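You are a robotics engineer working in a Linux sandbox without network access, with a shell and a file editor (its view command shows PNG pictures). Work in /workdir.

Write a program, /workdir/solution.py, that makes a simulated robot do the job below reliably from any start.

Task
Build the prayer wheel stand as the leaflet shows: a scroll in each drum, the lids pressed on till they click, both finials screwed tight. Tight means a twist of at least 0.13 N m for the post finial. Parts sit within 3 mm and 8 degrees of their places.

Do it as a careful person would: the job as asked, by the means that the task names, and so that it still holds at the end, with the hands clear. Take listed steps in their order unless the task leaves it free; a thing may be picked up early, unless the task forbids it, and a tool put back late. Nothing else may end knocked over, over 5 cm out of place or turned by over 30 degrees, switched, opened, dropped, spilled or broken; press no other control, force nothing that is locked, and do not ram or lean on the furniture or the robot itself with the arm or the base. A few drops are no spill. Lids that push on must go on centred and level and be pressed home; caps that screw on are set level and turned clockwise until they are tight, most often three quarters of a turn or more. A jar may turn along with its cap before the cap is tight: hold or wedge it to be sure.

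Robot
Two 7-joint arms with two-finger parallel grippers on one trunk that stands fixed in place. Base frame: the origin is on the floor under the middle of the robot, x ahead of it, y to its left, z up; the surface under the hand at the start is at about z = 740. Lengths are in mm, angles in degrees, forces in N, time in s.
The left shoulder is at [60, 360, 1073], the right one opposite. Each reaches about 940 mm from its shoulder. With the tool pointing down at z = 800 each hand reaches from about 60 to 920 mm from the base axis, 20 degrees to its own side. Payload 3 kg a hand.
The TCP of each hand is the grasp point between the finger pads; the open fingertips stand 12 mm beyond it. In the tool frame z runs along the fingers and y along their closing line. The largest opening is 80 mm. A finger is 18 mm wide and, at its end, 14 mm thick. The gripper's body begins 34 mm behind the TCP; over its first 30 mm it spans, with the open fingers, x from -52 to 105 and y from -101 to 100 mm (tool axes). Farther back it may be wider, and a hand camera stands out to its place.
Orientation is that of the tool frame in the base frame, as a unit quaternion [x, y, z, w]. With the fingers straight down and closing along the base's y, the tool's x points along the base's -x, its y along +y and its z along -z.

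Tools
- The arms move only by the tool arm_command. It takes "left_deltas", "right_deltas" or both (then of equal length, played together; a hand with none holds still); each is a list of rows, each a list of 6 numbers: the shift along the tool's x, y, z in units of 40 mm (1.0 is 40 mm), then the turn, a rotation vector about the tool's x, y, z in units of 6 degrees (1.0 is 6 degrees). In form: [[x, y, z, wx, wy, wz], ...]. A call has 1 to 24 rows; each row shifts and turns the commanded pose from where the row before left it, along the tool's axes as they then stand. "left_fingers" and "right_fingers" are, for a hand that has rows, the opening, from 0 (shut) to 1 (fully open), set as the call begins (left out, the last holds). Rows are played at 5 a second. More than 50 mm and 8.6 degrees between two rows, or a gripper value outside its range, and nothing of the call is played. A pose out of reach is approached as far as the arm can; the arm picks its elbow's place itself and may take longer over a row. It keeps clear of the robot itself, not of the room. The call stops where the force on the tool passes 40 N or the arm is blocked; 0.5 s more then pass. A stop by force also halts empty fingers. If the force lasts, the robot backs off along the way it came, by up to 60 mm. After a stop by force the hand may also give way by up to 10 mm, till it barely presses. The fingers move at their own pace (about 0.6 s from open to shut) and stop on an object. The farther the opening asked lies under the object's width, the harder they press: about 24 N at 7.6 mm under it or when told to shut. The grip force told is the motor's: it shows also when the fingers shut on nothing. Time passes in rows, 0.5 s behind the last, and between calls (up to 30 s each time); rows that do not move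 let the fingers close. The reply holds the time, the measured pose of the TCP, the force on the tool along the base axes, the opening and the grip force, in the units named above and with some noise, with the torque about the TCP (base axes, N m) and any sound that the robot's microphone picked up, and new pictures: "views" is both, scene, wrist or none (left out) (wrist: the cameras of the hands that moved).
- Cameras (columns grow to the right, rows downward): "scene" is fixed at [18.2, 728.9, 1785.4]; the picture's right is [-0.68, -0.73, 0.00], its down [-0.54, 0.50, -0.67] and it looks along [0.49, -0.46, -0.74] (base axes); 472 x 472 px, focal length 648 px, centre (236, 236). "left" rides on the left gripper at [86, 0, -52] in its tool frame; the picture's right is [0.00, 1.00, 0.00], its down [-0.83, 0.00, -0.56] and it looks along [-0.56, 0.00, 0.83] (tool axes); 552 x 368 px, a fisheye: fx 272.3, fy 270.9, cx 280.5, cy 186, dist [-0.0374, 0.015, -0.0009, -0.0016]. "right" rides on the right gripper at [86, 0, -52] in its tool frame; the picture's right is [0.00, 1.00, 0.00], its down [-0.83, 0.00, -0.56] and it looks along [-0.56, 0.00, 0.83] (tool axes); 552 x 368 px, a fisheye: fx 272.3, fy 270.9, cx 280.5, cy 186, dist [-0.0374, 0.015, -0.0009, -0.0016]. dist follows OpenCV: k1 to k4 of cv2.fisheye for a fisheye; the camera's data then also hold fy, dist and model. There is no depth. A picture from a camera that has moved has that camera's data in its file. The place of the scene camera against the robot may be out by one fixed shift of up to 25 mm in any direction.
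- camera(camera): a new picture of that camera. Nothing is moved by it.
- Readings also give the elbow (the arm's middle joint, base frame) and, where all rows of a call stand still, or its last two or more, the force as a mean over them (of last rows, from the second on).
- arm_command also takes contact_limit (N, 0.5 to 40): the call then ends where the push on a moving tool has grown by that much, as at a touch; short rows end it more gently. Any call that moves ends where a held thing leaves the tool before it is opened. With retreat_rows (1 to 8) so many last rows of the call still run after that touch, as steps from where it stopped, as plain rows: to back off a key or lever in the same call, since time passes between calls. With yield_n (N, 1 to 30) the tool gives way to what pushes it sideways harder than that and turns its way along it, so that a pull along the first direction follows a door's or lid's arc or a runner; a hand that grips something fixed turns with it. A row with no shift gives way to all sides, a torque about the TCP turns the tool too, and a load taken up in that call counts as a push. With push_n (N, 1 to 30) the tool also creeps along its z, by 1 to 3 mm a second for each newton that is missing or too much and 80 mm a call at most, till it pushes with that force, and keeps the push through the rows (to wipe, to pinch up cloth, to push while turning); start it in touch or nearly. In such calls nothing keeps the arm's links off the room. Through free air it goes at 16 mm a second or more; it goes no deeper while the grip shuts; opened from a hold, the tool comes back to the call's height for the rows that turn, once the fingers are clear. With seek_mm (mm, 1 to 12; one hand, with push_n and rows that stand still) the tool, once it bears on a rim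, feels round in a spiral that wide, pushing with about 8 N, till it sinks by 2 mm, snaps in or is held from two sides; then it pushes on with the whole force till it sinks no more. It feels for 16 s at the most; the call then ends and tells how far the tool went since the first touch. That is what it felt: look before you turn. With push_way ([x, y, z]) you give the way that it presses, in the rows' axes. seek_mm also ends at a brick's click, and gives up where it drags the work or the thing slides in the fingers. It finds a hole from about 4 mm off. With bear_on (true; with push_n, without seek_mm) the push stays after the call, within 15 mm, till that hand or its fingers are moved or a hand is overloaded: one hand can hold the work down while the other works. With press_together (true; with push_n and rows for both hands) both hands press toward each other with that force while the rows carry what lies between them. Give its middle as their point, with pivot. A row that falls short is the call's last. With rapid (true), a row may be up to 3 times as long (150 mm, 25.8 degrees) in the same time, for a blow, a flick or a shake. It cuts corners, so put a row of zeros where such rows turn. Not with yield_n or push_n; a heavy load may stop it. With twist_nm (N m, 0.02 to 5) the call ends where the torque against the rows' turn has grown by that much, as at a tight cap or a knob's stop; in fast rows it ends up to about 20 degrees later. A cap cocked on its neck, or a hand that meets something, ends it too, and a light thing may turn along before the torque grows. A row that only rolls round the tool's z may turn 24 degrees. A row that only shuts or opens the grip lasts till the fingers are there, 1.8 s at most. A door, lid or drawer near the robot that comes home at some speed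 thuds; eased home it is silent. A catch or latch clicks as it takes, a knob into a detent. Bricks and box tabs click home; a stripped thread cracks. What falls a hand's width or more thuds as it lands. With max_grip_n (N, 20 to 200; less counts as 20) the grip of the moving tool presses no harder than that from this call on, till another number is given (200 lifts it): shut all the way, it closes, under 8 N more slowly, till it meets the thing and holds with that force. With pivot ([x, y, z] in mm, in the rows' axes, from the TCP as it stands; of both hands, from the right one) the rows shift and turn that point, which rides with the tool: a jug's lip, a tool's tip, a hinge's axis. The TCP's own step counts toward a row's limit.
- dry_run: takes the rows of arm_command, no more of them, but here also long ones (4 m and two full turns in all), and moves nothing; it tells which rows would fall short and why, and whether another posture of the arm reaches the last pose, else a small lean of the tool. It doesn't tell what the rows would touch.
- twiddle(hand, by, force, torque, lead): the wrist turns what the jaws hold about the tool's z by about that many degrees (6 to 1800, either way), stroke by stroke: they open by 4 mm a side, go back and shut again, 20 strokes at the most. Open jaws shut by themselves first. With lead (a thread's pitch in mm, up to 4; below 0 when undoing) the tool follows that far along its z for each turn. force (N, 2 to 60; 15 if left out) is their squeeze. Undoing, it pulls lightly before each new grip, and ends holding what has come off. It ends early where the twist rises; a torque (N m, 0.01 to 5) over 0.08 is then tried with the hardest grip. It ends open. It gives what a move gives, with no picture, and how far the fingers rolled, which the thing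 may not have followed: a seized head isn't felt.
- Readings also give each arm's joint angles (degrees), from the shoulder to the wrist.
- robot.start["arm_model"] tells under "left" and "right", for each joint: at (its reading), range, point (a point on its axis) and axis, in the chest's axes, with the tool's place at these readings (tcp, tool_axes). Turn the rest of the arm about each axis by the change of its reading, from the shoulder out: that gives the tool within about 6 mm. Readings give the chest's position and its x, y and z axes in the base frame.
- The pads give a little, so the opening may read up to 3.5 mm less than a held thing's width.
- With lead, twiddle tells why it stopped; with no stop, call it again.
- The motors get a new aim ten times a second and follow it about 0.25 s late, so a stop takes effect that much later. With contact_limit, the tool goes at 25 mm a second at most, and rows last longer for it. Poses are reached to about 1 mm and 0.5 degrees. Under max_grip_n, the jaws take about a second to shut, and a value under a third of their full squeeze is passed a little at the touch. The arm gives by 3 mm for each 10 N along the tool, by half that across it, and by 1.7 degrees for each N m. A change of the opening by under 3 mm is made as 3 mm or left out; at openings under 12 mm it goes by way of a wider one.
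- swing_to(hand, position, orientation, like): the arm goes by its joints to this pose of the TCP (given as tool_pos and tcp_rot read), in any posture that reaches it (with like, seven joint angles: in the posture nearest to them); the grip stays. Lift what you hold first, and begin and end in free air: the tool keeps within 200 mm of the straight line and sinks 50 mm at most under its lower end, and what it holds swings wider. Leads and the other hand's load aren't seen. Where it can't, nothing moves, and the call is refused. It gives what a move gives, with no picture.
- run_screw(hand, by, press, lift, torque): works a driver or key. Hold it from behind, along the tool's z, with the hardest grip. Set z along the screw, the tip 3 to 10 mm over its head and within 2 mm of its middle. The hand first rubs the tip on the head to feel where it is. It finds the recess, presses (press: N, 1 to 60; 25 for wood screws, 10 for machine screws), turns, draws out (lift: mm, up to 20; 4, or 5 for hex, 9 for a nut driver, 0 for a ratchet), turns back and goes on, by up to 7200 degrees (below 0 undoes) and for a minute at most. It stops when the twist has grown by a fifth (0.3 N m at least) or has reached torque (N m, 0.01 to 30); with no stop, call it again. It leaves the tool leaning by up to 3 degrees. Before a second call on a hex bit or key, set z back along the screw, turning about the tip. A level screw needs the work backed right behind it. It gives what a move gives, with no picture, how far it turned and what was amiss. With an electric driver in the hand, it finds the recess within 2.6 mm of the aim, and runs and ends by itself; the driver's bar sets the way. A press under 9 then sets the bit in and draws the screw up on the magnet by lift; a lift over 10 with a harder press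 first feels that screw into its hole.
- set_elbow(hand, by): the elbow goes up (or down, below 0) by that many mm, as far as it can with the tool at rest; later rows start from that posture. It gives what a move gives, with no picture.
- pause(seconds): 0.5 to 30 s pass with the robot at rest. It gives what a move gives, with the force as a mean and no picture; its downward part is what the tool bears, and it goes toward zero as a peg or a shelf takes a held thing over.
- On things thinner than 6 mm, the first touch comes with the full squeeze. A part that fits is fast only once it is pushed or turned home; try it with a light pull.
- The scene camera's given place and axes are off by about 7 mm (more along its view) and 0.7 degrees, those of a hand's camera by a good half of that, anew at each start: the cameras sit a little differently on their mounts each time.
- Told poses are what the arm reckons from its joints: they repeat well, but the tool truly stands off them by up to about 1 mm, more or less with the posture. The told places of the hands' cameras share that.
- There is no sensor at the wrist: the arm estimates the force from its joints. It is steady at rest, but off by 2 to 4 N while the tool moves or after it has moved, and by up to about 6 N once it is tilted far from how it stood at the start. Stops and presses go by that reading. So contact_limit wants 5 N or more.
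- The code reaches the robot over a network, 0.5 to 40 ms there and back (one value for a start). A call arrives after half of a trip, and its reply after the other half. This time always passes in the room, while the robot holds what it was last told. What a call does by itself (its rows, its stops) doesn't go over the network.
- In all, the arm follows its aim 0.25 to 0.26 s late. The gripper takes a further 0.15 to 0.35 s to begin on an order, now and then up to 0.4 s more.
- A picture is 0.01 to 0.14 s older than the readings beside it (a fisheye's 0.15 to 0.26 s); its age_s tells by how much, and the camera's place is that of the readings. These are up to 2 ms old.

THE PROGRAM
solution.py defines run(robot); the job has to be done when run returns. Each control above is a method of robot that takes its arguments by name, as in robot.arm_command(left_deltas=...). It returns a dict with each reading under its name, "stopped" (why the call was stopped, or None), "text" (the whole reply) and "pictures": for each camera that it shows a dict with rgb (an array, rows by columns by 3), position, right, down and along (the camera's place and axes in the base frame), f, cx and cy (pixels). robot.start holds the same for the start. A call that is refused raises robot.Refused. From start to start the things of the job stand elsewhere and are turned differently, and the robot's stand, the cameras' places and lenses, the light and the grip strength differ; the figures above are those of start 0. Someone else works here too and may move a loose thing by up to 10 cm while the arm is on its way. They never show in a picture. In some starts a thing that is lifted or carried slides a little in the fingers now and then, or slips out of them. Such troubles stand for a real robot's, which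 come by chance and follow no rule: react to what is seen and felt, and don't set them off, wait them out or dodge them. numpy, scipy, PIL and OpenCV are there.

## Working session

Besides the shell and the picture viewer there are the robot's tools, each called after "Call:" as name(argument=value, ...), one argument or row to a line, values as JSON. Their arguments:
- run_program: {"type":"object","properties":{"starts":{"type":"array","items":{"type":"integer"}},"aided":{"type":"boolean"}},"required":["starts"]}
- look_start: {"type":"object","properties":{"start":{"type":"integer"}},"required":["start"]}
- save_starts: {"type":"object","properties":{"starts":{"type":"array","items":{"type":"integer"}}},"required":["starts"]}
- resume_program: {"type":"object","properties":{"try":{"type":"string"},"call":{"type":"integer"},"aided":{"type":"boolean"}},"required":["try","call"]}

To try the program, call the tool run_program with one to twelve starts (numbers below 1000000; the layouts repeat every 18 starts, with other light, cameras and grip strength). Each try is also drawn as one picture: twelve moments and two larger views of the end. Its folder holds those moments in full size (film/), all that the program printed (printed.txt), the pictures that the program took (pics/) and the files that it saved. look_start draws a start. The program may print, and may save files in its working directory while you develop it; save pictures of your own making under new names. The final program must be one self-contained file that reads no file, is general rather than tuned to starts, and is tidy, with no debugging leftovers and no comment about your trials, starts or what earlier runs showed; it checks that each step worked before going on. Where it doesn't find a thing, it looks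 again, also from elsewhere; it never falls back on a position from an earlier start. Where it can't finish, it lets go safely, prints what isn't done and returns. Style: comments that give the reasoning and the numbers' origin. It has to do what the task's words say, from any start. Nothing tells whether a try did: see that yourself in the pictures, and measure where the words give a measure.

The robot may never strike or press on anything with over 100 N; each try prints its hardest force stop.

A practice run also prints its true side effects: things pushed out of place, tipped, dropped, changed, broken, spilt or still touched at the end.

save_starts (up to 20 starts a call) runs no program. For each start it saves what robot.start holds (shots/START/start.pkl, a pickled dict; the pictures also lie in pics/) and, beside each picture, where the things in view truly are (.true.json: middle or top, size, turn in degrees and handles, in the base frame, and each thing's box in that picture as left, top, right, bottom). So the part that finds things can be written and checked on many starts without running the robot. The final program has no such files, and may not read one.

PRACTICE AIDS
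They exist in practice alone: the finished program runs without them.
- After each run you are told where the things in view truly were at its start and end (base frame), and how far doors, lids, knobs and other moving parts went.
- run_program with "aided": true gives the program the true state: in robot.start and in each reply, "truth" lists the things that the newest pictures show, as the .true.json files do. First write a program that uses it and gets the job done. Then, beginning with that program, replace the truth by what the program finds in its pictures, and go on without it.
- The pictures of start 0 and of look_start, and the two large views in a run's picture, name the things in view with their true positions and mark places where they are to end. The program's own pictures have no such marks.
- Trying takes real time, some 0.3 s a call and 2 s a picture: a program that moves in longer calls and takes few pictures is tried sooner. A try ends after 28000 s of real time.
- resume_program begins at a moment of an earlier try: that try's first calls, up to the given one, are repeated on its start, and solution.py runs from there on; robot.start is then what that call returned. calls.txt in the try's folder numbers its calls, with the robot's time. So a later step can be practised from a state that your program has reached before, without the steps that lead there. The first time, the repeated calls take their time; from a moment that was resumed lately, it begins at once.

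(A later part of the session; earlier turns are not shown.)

View /workdir/dev/m.png

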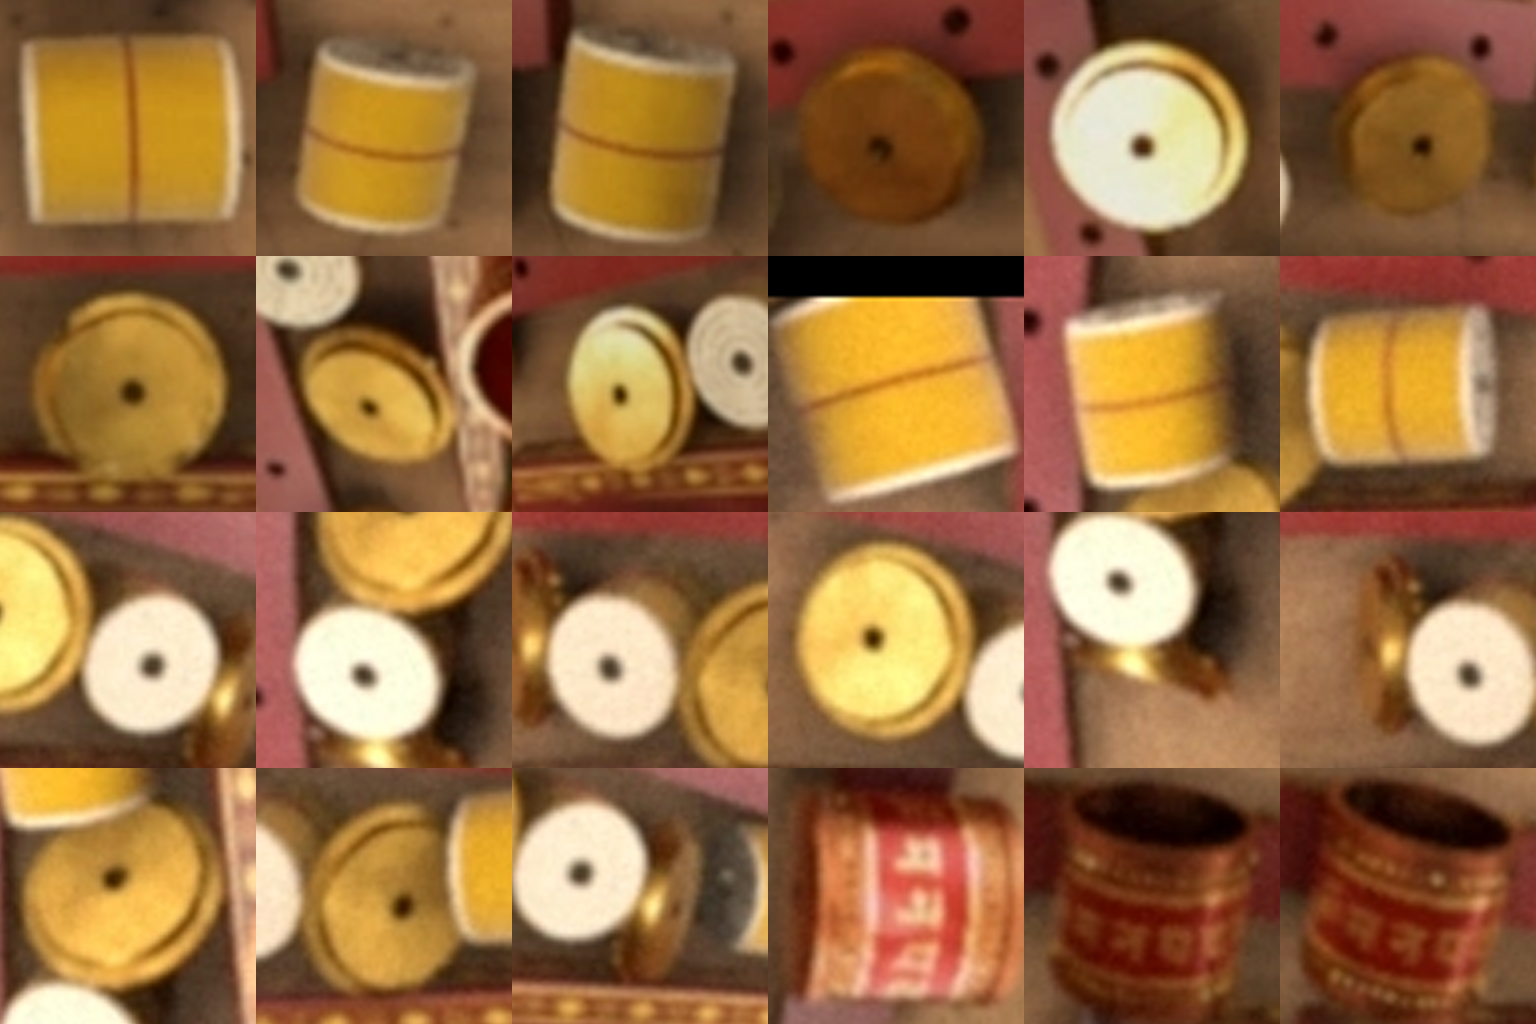

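```bash
cd /workdir && ls src dev bak && wc -l src/*.py && ls runs | tail -20
```

```text
bak:
src_024
src_025

dev:
base.py
benches.pkl
cal.py
collect.py
ed.py
lay2.py
layouts.py
leaf.png
lib.py
m.png
m0.png
m1.png
m2.png
mech.py
mkbench.py
mont.py
mounts.pkl
r1.py
r2.py
r3.py
r4.py
r5.py
scenes0.png
scenes1.png
show.py
sum.sh
t1.py
t10.py
t11.py
t12.py
t13.py
t14.py
t15.py
t16.py
t17.py
t18.py
t19.py
t2.py
t20.py
t21.py
t22.py
t23.py
t24.py
t25.py
t26.py
t27.py
t28.py
t29.py
t3.py
t30.py
t31.py
t32.py
t33.py
t34.py
t35.py
t36.py
t37.py
t38.py
t39.py
t4.py
t40.py
t5.py
t6.py
t7.py
t8.py
t9.py
tr.sh
wrap.py

src:
10_motion.py
20_view.py
25_shapes.py
30_parts.py
40_plan.py
50_find.py
60_bench.py
70_job.py
90_main.py
  154 src/10_motion.py
  168 src/20_view.py
  123 src/25_shapes.py
  112 src/30_parts.py
   64 src/40_plan.py
  199 src/50_find.py
  280 src/60_bench.py
  324 src/70_job.py
    8 src/90_main.py
 1432 total
022_start2
022_start4
023_start2
023_start5
024_start13
024_start16
024_start3
024_start9
025_start18
025_start19
025_start22
025_start24
025_start25
025_start26
026_start28
026_start29
026_start30
026_start32
026_start33
026_start35
```

```bash
cd /workdir && cat src/10_motion.py src/20_view.py
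```

```text
"""Builds the prayer wheel stand of the leaflet with two arms and their hand cameras.

Lengths are in mm, angles in degrees, forces in N. A pose is [x, y, z, yaw, lean, roll].
"""
from copy import copy
from dataclasses import dataclass
from functools import cached_property, partial, reduce
from itertools import combinations, islice, product

import cv2
import numpy as np
from scipy.optimize import least_squares
from scipy.spatial.transform import Rotation

UP = np.array([0.0, 0.0, 1.0])
FINGERS_DOWN = np.diag([-1.0, 1.0, -1.0])
# Corners of a finger's tip and shank, y counted from the pad's face, as one hand sees the other.
FINGER_BLOCKS = [np.array([[x, y, z] for z, half, *faces in levels for x in (-half, half) for y in faces], float)
                 for levels in (((12, 9.5, -0.5, 14), (-7, 10, -0.5, 14)), ((-7, 10, 6, 14), (-22, 11, 13, 25)),
                                ((-22, 11, 13, 25), (-36, 11, 12, 27)))]


class Trouble(Exception):
    """A step did not work; the caller may look again and repeat it."""


def turn(axis, angle):
    return Rotation.from_euler(axis, angle, degrees=True).as_matrix()


def wrap(angle, period=360.0):
    return (angle + period / 2) % period - period / 2


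def heading(angle):
    return np.array([np.cos(np.radians(angle)), np.sin(np.radians(angle)), 0.0])


def bearing(vector):
    return np.degrees(np.arctan2(vector[1], vector[0]))


def axes_of(pose):
    return turn("ZYX", [pose[3], -pose[4], pose[5]])


def tool_axes(pose):
    """Yaw 0 has the camera on the robot's side; a lean over 0 lowers the camera."""
    return axes_of(pose) @ FINGERS_DOWN


def make_pose(point, yaw, lean=0.0, roll=0.0):
    return np.array([*point, yaw, lean, roll], float)


def box(*spans):
    return np.stack(np.meshgrid(*spans, indexing="ij"), -1).astype(float)


def at_height(pose, z):
    return np.r_[pose[:2], z, pose[3:]]


def shifted(pose, shift):
    return np.r_[pose[:3] + shift, pose[3:]]


class Hand:
    """One arm. It keeps the commanded pose, because rows count from that, not from the reading."""

    def __init__(self, robot, name):
        self.robot, self.name = robot, name
        self.side = 1 if name == "left" else -1
        self.shoulder = np.array([60.0, 360.0 * self.side, 1073.0])
        self.mount = np.zeros(6)  # how the camera truly sits against its told place
        self.out_of_reach = []  # poses that the arm fell short of
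        self.follow(robot.start)
        self.home = self.pose

    def note(self, reply):
        self.reply = reply
        point, self.joints = np.array(reply[self.name + "_tool_pos"]), np.array(reply[self.name + "_joint angles"])
        axes = Rotation.from_quat(reply[self.name + "_tcp_rot"]).as_matrix()
        yaw, pitch, roll = Rotation.from_matrix(axes @ FINGERS_DOWN).as_euler("ZYX", degrees=True)
        wound = bearing(point - self.shoulder) + self.side * self.joints[6]  # tells whole turns apart
        self.pose = make_pose(point, wound + wrap(yaw - wound), -pitch, roll)
        self.opening = reply[self.name + "_opening"]

    def follow(self, reply):
        """For calls in which the robot finds its own way: the next rows count from where it ended."""
        self.note(reply)
        self.aim = self.pose.copy()

    def rows(self, path, step, swing):
        """Rows along straight legs through the poses of the path, and the pose after each row."""
        rows, poses, last = [], [], self.aim
        for goal in path:
            leg, start = goal - last, last
            count = int(np.ceil(max(np.linalg.norm(leg[:3]) / step, np.abs(leg[3:]).sum() / swing, 1)))
            for i in range(1, count + 1):
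                pose, axes = start + leg * i / count, tool_axes(last)
                spin = Rotation.from_matrix(axes.T @ tool_axes(pose)).as_rotvec(degrees=True)
                rows.append(np.r_[axes.T @ (pose - last)[:3] / 40, spin / 6].tolist())
                poses.append(pose)
                last = pose
        return rows, poses

    def play(self, path, step=40.0, opening=None, rest=0, **options):
        """Plays the path; tells whether it ran to its end without a stop."""
        rows, poses = self.rows(list(path) + [path[-1]] * rest, step, 8.0)
        if opening is not None:
            options[self.name + "_fingers"] = opening / 80
        for i in range(0, len(rows), 24):
            reply = self.robot.arm_command(**{self.name + "_deltas": rows[i:i + 24]}, **options)
            self.aim = poses[:i + 24][-1].copy()
            self.note(reply)
            if reply["stopped"]:
                self.follow(reply)
                return False
        return True

    def move(self, *path, **options):
        """A move through free air that has to arrive."""
        for _ in range(3):
            if not self.play(path, **options):
                raise Trouble(f"the {self.name} hand was stopped: {self.reply['stopped']}")
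            miss = self.pose - self.aim
            if np.linalg.norm(miss[:3]) < 1.6 and np.abs(miss[3:]).max() < 0.7:
                # The arm lands round its aim at random, so a share of each miss cures any drift.
                self.aim += 0.2 * miss
                return
            self.aim, path = self.pose.copy(), path[-1:]
        if np.linalg.norm(miss[:3]) > 3 or np.abs(miss[3:]).max() > 1.5:
            self.out_of_reach.append(path[-1])
            raise Trouble(f"the {self.name} hand does not get there")

    def lower(self, goal):
        """A slow move that ends at a touch; 7 N is just over the error of the force reading."""
        return self.play([goal], step=5, contact_limit=7)

    def push(self, force, **options):
        """Pushes along the fingers; tells what was heard."""
        self.play([self.aim], rest=5, push_n=force, **options)
        self.follow(self.reply)
        return self.reply.get("heard")

    def fingers(self, opening):
        """Sets the opening; the order takes up to 0.75 s to begin and 0.6 s to run."""
        self.play([self.aim], opening=opening, rest=6)

    def look(self):
        """A picture at rest: the fisheye's pictures are up to 0.26 s older than the readings."""
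        self.play([self.aim], rest=1, views="wrist")
        return View(self.reply["pictures"][self.name], self.mount, self.pose, self.opening)


# ---------------------------------------------------------------- pictures

class View:
    """A hand camera's picture, with the pose and the opening of the hand that took it."""

    def __init__(self, picture, mount, pose, opening):
        self.picture, self.pose, self.opening = picture, pose, opening
        self.rgb = np.asarray(picture["rgb"])
        self.focal = np.array([picture["f"], picture["fy"]])
        self.centre = np.array([picture["cx"], picture["cy"]])
        self.lens = np.r_[np.array(picture["dist"])[::-1], 1.0]
        self.remount(mount)

    def remount(self, mount):
        """Corrects the told camera by a shift and a turn, both in its own axes."""
        told = np.array([self.picture[key] for key in ("right", "down", "along")], float)
        self.origin = np.array(self.picture["position"], float) + mount[:3] @ told
        self.axes = Rotation.from_rotvec(mount[3:6], degrees=True).as_matrix().T @ told

    def project(self, points):
        local = (points - self.origin) @ self.axes.T
        radius = np.hypot(local[..., 0], local[..., 1])
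        angle = np.minimum(np.arctan2(radius, local[..., 2]), 1.5)
        scale = angle * np.polyval(self.lens, angle ** 2) / np.maximum(radius, 1e-9)
        return self.centre + self.focal * local[..., :2] * scale[..., None]

    def cast(self, pixels, z):
        """Where the rays of these pixels meet the level z."""
        flat = (pixels - self.centre) / self.focal
        bent = np.maximum(np.linalg.norm(flat, axis=-1), 1e-9)
        angle = bent
        for _ in range(6):
            angle = bent / np.polyval(self.lens, angle ** 2)
        rays = np.concatenate([flat * (np.sin(angle) / bent)[..., None], np.cos(angle)[..., None]], -1) @ self.axes
        return self.origin + rays * ((z - self.origin[2]) / np.minimum(rays[..., 2], -1e-3))[..., None]

    def coarseness(self, points):
        """The length that a pixel covers on a level surface at these points."""
        rays = self.origin - points
        return (rays ** 2).sum(-1) / np.maximum(rays[..., 2], 1) / self.focal[0]

    @cached_property
    def clear(self):
        """The pixels that show the room: inside the lens's circle, off the frame and the gripper."""
        v, u = np.indices(self.rgb.shape[:2])
        du, dv = u - self.centre[0], v - self.centre[1]
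        hidden = np.uint8((np.hypot(du, dv) > 274) | (dv > 180 - (du / 42) ** 2) | (u * v == 0) | (u == u.max()))
        for side in (1, -1):
            for corners in FINGER_BLOCKS:
                corners = (corners + [0, self.opening / 2, 0]) * [1, side, 1]
                outline = cv2.convexHull(np.float32(self.project(self.pose[:3] + corners @ tool_axes(self.pose).T)))
                cv2.fillConvexPoly(hidden, np.int32(np.round(outline)), 1)
        return np.float32(cv2.dilate(hidden, np.ones((5, 5))) == 0)

    @cached_property
    def smooth(self):
        return blur(np.float32(self.rgb), 0.7)

    @cached_property
    def contrast(self):
        """Products of the colour slopes (xx, xy, yy), levelled so that all clear edges count alike; in three blurs."""
        dv, du = np.gradient(self.smooth, axis=(0, 1))
        products = np.dstack([(du * du).sum(2), (du * dv).sum(2), (dv * dv).sum(2)])
        power = products[..., 0] + products[..., 2]
        products *= (self.clear / (0.5 * power + 0.5 * blur(power, 1.5) + 40))[..., None]
        return [products, blur(products, 1.2), blur(products, 2.5)]

    @cached_property
    def tone(self):
        """Logs of red/green, green/blue and brightness, each counted from the table's wood.

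        The wood is the commonest colour near (0.25, 0.42), so it takes out cast and exposure."""
        logs = np.log(self.smooth + 6)
        tone = logs @ np.float32([[1, 0, 0.3], [-1, 1, 0.5], [0, -1, 0.2]])
        shown = tone[::3, ::3][self.clear[::3, ::3] > 0]
        wood = np.array([0.25, 0.42, 5.0])
        for window in (0.25, 0.15, 0.08, 0.08):
            near = shown[np.abs(shown - wood)[:, :2].max(1) < window]
            wood = np.median(near, axis=0) if len(near) else wood
        return tone - np.float32(wood)

    @cached_property
    def colours(self):
        """Masks of the kit's colours; the bounds lie midway between their measured tones."""
        red, yellow, light = self.tone.transpose(2, 0, 1)
        masks = {"wood": (np.abs(red) < 0.08) & (np.abs(yellow) < 0.12),
                 "white": (red < -0.11) & (yellow < -0.12) & (light > -0.6),
                 "lacquer": (red > -0.06) & (yellow < -0.1),
                 "gold": (red > -0.35) & (red < 0.42) & (yellow > 0.15),
                 "copper": (red > 0.3) & (yellow > -0.08)}
        return {**masks, "paper": masks["white"] | masks["gold"], "metal": masks["copper"] | masks["gold"]}


def read(image, pixels):
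    """The image's values at a table of pixels, and 0 outside it."""
    return cv2.remap(np.asarray(image, np.float32), np.float32(pixels), None, cv2.INTER_LINEAR)


def blur(image, sigma):
    return cv2.GaussianBlur(image, (0, 0), sigma)


def level_grid(low, high, step, z):
    x, y = np.meshgrid(np.arange(low[0], high[0], step), np.arange(low[1], high[1], step), indexing="ij")
    return np.dstack([x, y, np.full(x.shape, z)])


def wood_grain(view, grid):
    """The grain of the bare table on a level grid, and where the view shows it sharply."""
    bare = np.uint8((np.abs(view.tone[..., :2]) < [0.09, 0.13]).all(2))
    bare = cv2.erode(cv2.morphologyEx(bare, cv2.MORPH_CLOSE, np.ones((3, 3))), np.ones((5, 5))) * view.clear
    pixels = view.project(grid)
    known = np.float32((read(bare, pixels) > 0.99) & (view.coarseness(grid) < 1.9))
    shade = read(np.log(view.rgb.mean(2) + 4), pixels) * known
    fine, broad = (blur(shade, sigma) / (blur(known, sigma) + 1e-3) for sigma in (1, 4))
    return (fine - broad) * known, known


def match_patch(first, second, cell, half, span):
    """The shift of a patch from one image to the other, and a weight that knows along which way it is sure."""
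    def cut(image, size):
        return image[cell[0] - size:cell[0] + size, cell[1] - size:cell[1] + size]

    if min(cut(first[1], half).mean(), cut(second[1], half).mean()) < 0.97:
        return None
    score = cv2.matchTemplate(cut(second[0], half + span), cut(first[0], half), cv2.TM_CCOEFF_NORMED)
    u, v = np.unravel_index(score.argmax(), score.shape)
    if score[u, v] < 0.6 or min(u, v) == 0 or max(u, v) == 2 * span:
        return None
    peak = score[u - 1:u + 2, v - 1:v + 2]
    mixed = (peak[2, 2] + peak[0, 0] - peak[0, 2] - peak[2, 0]) / 4
    bend = -np.array([[peak[:, 1] @ [1, -2, 1], mixed], [mixed, peak[1] @ [1, -2, 1]]])
    if np.linalg.eigvalsh(bend)[0] < 0.02:
        return None
    slope = np.array([peak[2, 1] - peak[0, 1], peak[1, 2] - peak[1, 0]]) / 2
    return np.linalg.solve(bend, slope) + [u - span, v - span], np.linalg.cholesky(bend / 0.1)


def calibrate(views):
    """The camera's true mount and the table's height: with them the grain agrees in all views."""
    values = np.r_[np.zeros(6), 740.0]
    middle = np.mean([view.cast(view.centre, 740.0) for view in views], axis=0)
    for half, span, slack in ((24, 14, 1.5), (16, 4, 0.4), (16, 3, 0.4)):
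        grid = level_grid(middle - 240, middle + 240, 1.0, values[6])
        grains = [wood_grain(view, grid) for view in views]
        owners, pixels, weights = [], [], []
        for i, j in combinations(range(len(views)), 2):
            for cell in product(range(40, 440, 32), repeat=2):
                if found := match_patch(grains[i], grains[j], cell, half, span):
                    owners.append((i, j))
                    pixels.append((views[i].project(grid[cell]), views[j].project(grid[cell] + [*found[0], 0])))
                    weights.append(found[1])
        if len(owners) < 40:
            raise Trouble("too little of the table's grain is seen")
        owners, pixels = np.array(owners), np.array(pixels)

        def misses(values):
            spots = np.zeros(pixels.shape)
            for i, view in enumerate(views):
                view.remount(values)
                spots[owners == i] = view.cast(pixels[owners == i], values[6])[:, :2]
            return np.einsum("nij,ni->nj", weights, spots[:, 0] - spots[:, 1]).ravel()

        values = least_squares(misses, values, loss="cauchy", f_scale=slack).x
        misses(values)
    return values[:6], values[6]
```

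```bash
cd /workdir && cat src/25_shapes.py src/30_parts.py
```

```text
# ---------------------------------------------------------------- fitting shapes to pictures

class Turned:
    """A solid turned about z from a profile of (height, radius); rims are its visible circles."""

    def __init__(self, profile, rims):
        self.profile, self.rims = np.array(profile, float), rims
        self.extent = np.hypot(*self.profile.T).max()

    def contains(self, points):
        radius = np.interp(points[..., 2], *self.profile.T, left=0, right=0)
        return np.hypot(points[..., 0], points[..., 1]) < radius - 0.5

    def curves(self, eye):
        for height, radius in self.rims:
            angles = np.linspace(0, 2 * np.pi, int(14 + 2 * radius))
            yield np.c_[radius * np.cos(angles), radius * np.sin(angles), np.full(len(angles), height)]
        # Each cone of the profile ends, as seen, along the two lines where the rays graze it.
        for low, high in zip(self.profile, self.profile[1:]):
            rise, flare = high - low
            cosine = (low[1] - flare / max(rise, 1e-3) * (low[0] - eye[2])) / np.hypot(*eye[:2])
            if abs(cosine) < 1:
                height, radius = np.linspace(low, high, int(2 + np.hypot(rise, flare) / 3)).T
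                for angle in np.arctan2(eye[1], eye[0]) + np.arccos(cosine) * np.array([-1, 1]):
                    yield np.c_[radius * np.cos(angle), radius * np.sin(angle), height]


class Slab:
    """A box that stands on the origin."""

    def __init__(self, length, width, height):
        self.corners = box((-length / 2, length / 2), (-width / 2, width / 2), (0, height))
        self.extent = np.linalg.norm(self.corners[1, 1, 1])

    def contains(self, points):
        return ((points > self.corners[0, 0, 0] + 0.5) & (points < self.corners[1, 1, 1] - 0.5)).all(-1)

    def curves(self, eye):
        for axis in range(3):
            for start, end in np.moveaxis(self.corners, axis, 2).reshape(4, 2, 3):
                yield np.linspace(start, end, int(3 + np.linalg.norm(end - start) / 5))


def placed(model, pose):
    """A model is a list of (shape, offset); this gives each shape's origin and axes in the room."""
    axes = axes_of(pose)
    return [(shape, pose[:3] + axes @ offset, axes) for shape, offset in model]


def visible_edges(view, model, pose, screens):
    """Points on the model's edges that the view shows, and the edges' normals in the picture."""
    solids = placed(model, pose)
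    ends = np.hstack([np.stack([curve[:-1], curve[1:]]) @ axes.T + origin for shape, origin, axes in solids
                      for curve in shape.curves((view.origin - origin) @ axes)])
    points, (first, second) = ends.mean(0), view.project(ends)
    shown = read(view.clear, (first + second)[None] / 2)[0] > 0.99
    points, along = points[shown], (second - first)[shown]
    lengths = np.linalg.norm(view.origin - points, axis=1)[:, None]
    rays = (view.origin - points) / lengths
    walk = points[:, None] + np.minimum(np.r_[np.geomspace(1, 24, 16), 30:300:6], lengths)[..., None] * rays[:, None]
    shown = np.ones(len(points), bool)
    for shape, origin, axes in solids + list(screens):
        near = shown & (np.linalg.norm(np.cross(origin - points, rays), axis=1) < shape.extent)
        shown[near] = ~shape.contains((walk[near] - origin) @ axes).any(1)
    normals = along[:, ::-1] * [1, -1] / np.maximum(np.linalg.norm(along, axis=1), 1e-6)[:, None]
    return points[shown], normals[shown]


def sample_edges(views, model, pose, ways, screens):
    """Per view: the edge points' pixels, their normals, and how far a step of each way shifts them."""
    for view in views:
        points, normals = visible_edges(view, model, pose, screens)
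        if len(points) > 5:
            pixels, local = view.project(points), (points - pose[:3]) @ axes_of(pose)
            moved = np.array([view.project(near[:3] + local @ axes_of(near).T) for near in pose + ways / 10])
            yield view, pixels, normals, 10 * (moved - pixels).transpose(1, 0, 2)


def search(views, model, pose, ways, screens=()):
    """The pose, within one step of each way, whose edges lie on the most contrast; and that score."""
    samples = [(view, *(values[::len(values) // 200 + 1] for values in rest))
               for view, *rest in sample_edges(views, model, pose, ways, screens)]
    if not samples:
        return pose, 0.0
    leaders, dice = np.zeros((1, len(ways))), np.random.default_rng(0)
    for size, level in ((1, 2), (0.35, 1), (0.15, 1), (0.05, 0)):
        steps = dice.choice(leaders, 100 * len(ways) ** 2)
        steps = np.clip(steps + size * dice.uniform(-1, 1, steps.shape), -1, 1)
        merits = []
        for view, pixels, normals, shifts in samples:
            products = read(view.contrast[level], pixels[:, None] + steps @ shifts)
            merits.append((products @ (normals[:, [0, 0, 1]] * normals[:, [0, 1, 1]] * [1, 2, 1])[..., None])[..., 0])
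        scores = np.vstack(merits).mean(0)
        leaders = steps[np.argsort(-scores)[:25]]
    return pose + leaders[0] @ ways, scores.max()


def refine(views, model, pose, ways, screens=()):
    """Least squares on the nearest edges, within one step of each way; with the share of edges that were found."""
    offsets, gone, share = np.arange(-4, 4.1, 0.5), np.zeros(len(ways)), 0.0
    for slack in (1.5, 0.8, 0.6):
        slopes, contrasts = [], []
        for view, pixels, normals, shifts in sample_edges(views, model, pose, ways, screens):
            line = pixels[:, None] + offsets[:, None] * normals[:, None]
            before, after = (read(view.smooth, line + side * normals[:, None]) for side in (-0.7, 0.7))
            contrasts.append(np.linalg.norm(after - before, axis=2) * read(view.clear, line))
            slopes.append((shifts @ normals[..., None])[..., 0])
        if not slopes:
            break
        slopes, contrasts = np.vstack(slopes), np.vstack(contrasts)
        peak = 1 + (contrasts * np.exp(-offsets ** 2 / 12))[:, 1:-1].argmax(1)
        left, top, right = (contrasts[np.arange(len(peak)), peak + i] for i in (-1, 0, 1))
        misses = offsets[peak] + 0.25 * np.clip((right - left) / np.maximum(2 * top - left - right, 1e-3), -2, 2)

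        def residuals(step):
            return np.r_[np.sqrt(top / (top + 12)) * (slopes @ step - misses), 0.5 * step]

        step = least_squares(residuals, 0 * gone, bounds=(-1 - gone, 1 - gone), loss="cauchy", f_scale=slack).x
        pose, gone = pose + step @ ways, np.clip(gone + step, -0.99, 0.99)
        share = np.mean((top > 6) & (np.abs(slopes @ step - misses) < 1.2))
    return pose, share


# ---------------------------------------------------------------- the kit

@dataclass(eq=False)
class Kind:
    """A kind of part. Heights count from its foot; all sizes were measured on the kit by camera."""
    name: str
    model: list
    size: tuple  # half length, half width, height
    face: tuple  # what shows it from above: colour, height, and the gap to where that colour has ended
    tips: float  # height of the fingertips in a grip from above
    width: float  # what the fingers close on
    seat: float  # height of its foot over the table in the finished stand
    pin: float  # height of the tip of the pin that it goes over
    coat: str = "gold"  # its colour from any side
    rests: tuple = (90,)  # leans at which it can lie on its side
    rights: float = 33  # let go at a smaller lean, it falls back onto its foot

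    @cached_property
    def hull(self):
        length, width, height = self.size
        return shell(box((-length, length), (-width, width), (0, height)), 12)

    @property
    def long(self):
        return self.size[0] > self.size[1]

    def foot_height(self, lean):
        """How high the foot's middle is when the part touches the table at this lean."""
        if self.long:
            return self.size[0] * abs(np.sin(np.radians(lean)))
        height, radius = self.model[0][0].profile.T
        return np.max(radius * abs(np.sin(np.radians(lean))) - height * np.cos(np.radians(lean)))

    def settled(self, pose, table):
        """The part as it comes to rest on the table when it is let go in this pose."""
        lean = min(self.rests, key=lambda rest: abs(rest - abs(pose[4]))) * np.sign(pose[4]) * (abs(pose[4]) > self.rights)
        return Part(self, make_pose((*pose[:2], table + self.foot_height(lean)), pose[3], lean))


def turned(profile, rims, along=(0.0,)):
    return [(Turned(profile, rims), np.array([x, 0.0, 0.0])) for x in along]


AXLE_TIP, STUD_TIP, POST_TOP, BASE_TOP = 116.0, 129.5, 105.7, 21.0
AXLES, POSTS = (-72.0, 0.0, 72.0), (-125.0, 125.0)  # along the base, left to right as the leaflet draws it
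# The base's edges are rounded, so its outline is a little inside its 300 by 90 mm.
STAND = [(Slab(298.4, 88.5, 20.6), np.zeros(3))] + turned(
    [(22, 2.5), (115, 2.5), (AXLE_TIP, 1)], [(115.3, 2)], AXLES) + turned(
    [(22, 11), (30, 11), (33, 8.5), (60, 11), (88, 8), (98, 10.8), (POST_TOP, 10.8), (105.8, 2.7), (STUD_TIP, 2.7)],
    [(POST_TOP, 10.8), (STUD_TIP, 2.7)], POSTS)

RING = Kind("ring", turned([(0, 10.6), (9, 10.7)], [(9, 10.7), (9, 3.1)]),
            (11, 11, 9), ("white", 9, 3), 1.5, 21, 22, AXLE_TIP, "white")
# A drum is open, so it counts as solid only up to just under its scroll's top.
DRUMS = tuple(Kind(colour + " drum", turned([(0, 26.4), (43, 26.4)], [(0, 26.5), (0, 3.3), (50, 26.5), (50, 23.4)]),
                   (26.5, 26.5, 50), ("copper", 49, 4), 33, 53, 31, AXLE_TIP, "metal")
              for colour in ("blue", "red", "green"))
SCROLL = Kind("scroll", turned([(0, 19.6), (40, 19.6)], [(1.8, 19.7), (19.3, 19.7), (20.7, 19.7), (38.4, 19.7),
                                                       (40, 19.7), (40, 3.9)]),
              (20, 20, 40), ("white", 40, 3), 25, 39, 35, AXLE_TIP, "paper")
LID = Kind("lid", turned([(0, 22.5), (5.5, 22.5), (5.6, 27), (7.8, 27), (14.5, 8.8), (24, 8.8), (25.4, 7.4)],
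                         [(7.5, 27), (25.4, 7.4), (25.4, 3.3)]),
           (27, 27, 25), ("gold", 9, 3), 15, 18, 76, AXLE_TIP, rests=(136,), rights=70)
BEAM = Kind("beam", [(Slab(294, 32, 14), np.zeros(3))] + turned([(0, 0)], [(14, 4)], AXLES + POSTS),
            (147, 16, 14), ("lacquer", 14, 3), 1.5, 32, POST_TOP, STUD_TIP)
FINIAL = Kind("finial", turned([(0, 12.3), (13.4, 13), (18.8, 6.4), (23.4, 9), (27.9, 4.2), (36.5, 0.8)],
                               [(0, 12.3), (13.4, 13), (23.4, 9)]),
              (13, 13, 36), ("gold", 12, 9), 2.5, 25, 119.7, STUD_TIP, rests=(90, 112))

# The leaflet's steps 2 to 7: which part goes where along the base.
STEPS = ([(RING, at) for at in AXLES] + list(zip(DRUMS, AXLES)) + [(SCROLL, at) for at in AXLES]
         + [(LID, at) for at in AXLES] + [(BEAM, 0.0)] + [(FINIAL, at) for at in POSTS])


@dataclass(eq=False)
class Part:
    """A part, the pose of its foot, and the share of its edges that the pictures showed."""
    kind: Kind
    pose: np.ndarray
    share: float = 0.0

    @property
    def lying(self):
        return abs(self.pose[4]) > 12

    @property
    def width(self):
        """A lying part is taken where it is widest."""
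        return 2 * self.kind.size[1] - 1 if self.lying else self.kind.width

    def point(self, height):
        return self.pose[:3] + axes_of(self.pose)[:, 2] * height

    @property
    def middle(self):
        return self.point(self.kind.size[2] / 2)

    @property
    def hull(self):
        return self.pose[:3] + self.kind.hull @ axes_of(self.pose).T

    @property
    def block(self):
        length, width, height = self.kind.size
        top = self.hull[:, 2].max()
        if self.lying:
            length = np.abs(heading(self.pose[4])[:2]) @ [width, height / 2]
        if self.lying or self.kind.long:
            return block(self.middle, top, 0, (length, width), self.pose[3])
        return block(self.middle, top, width)
```

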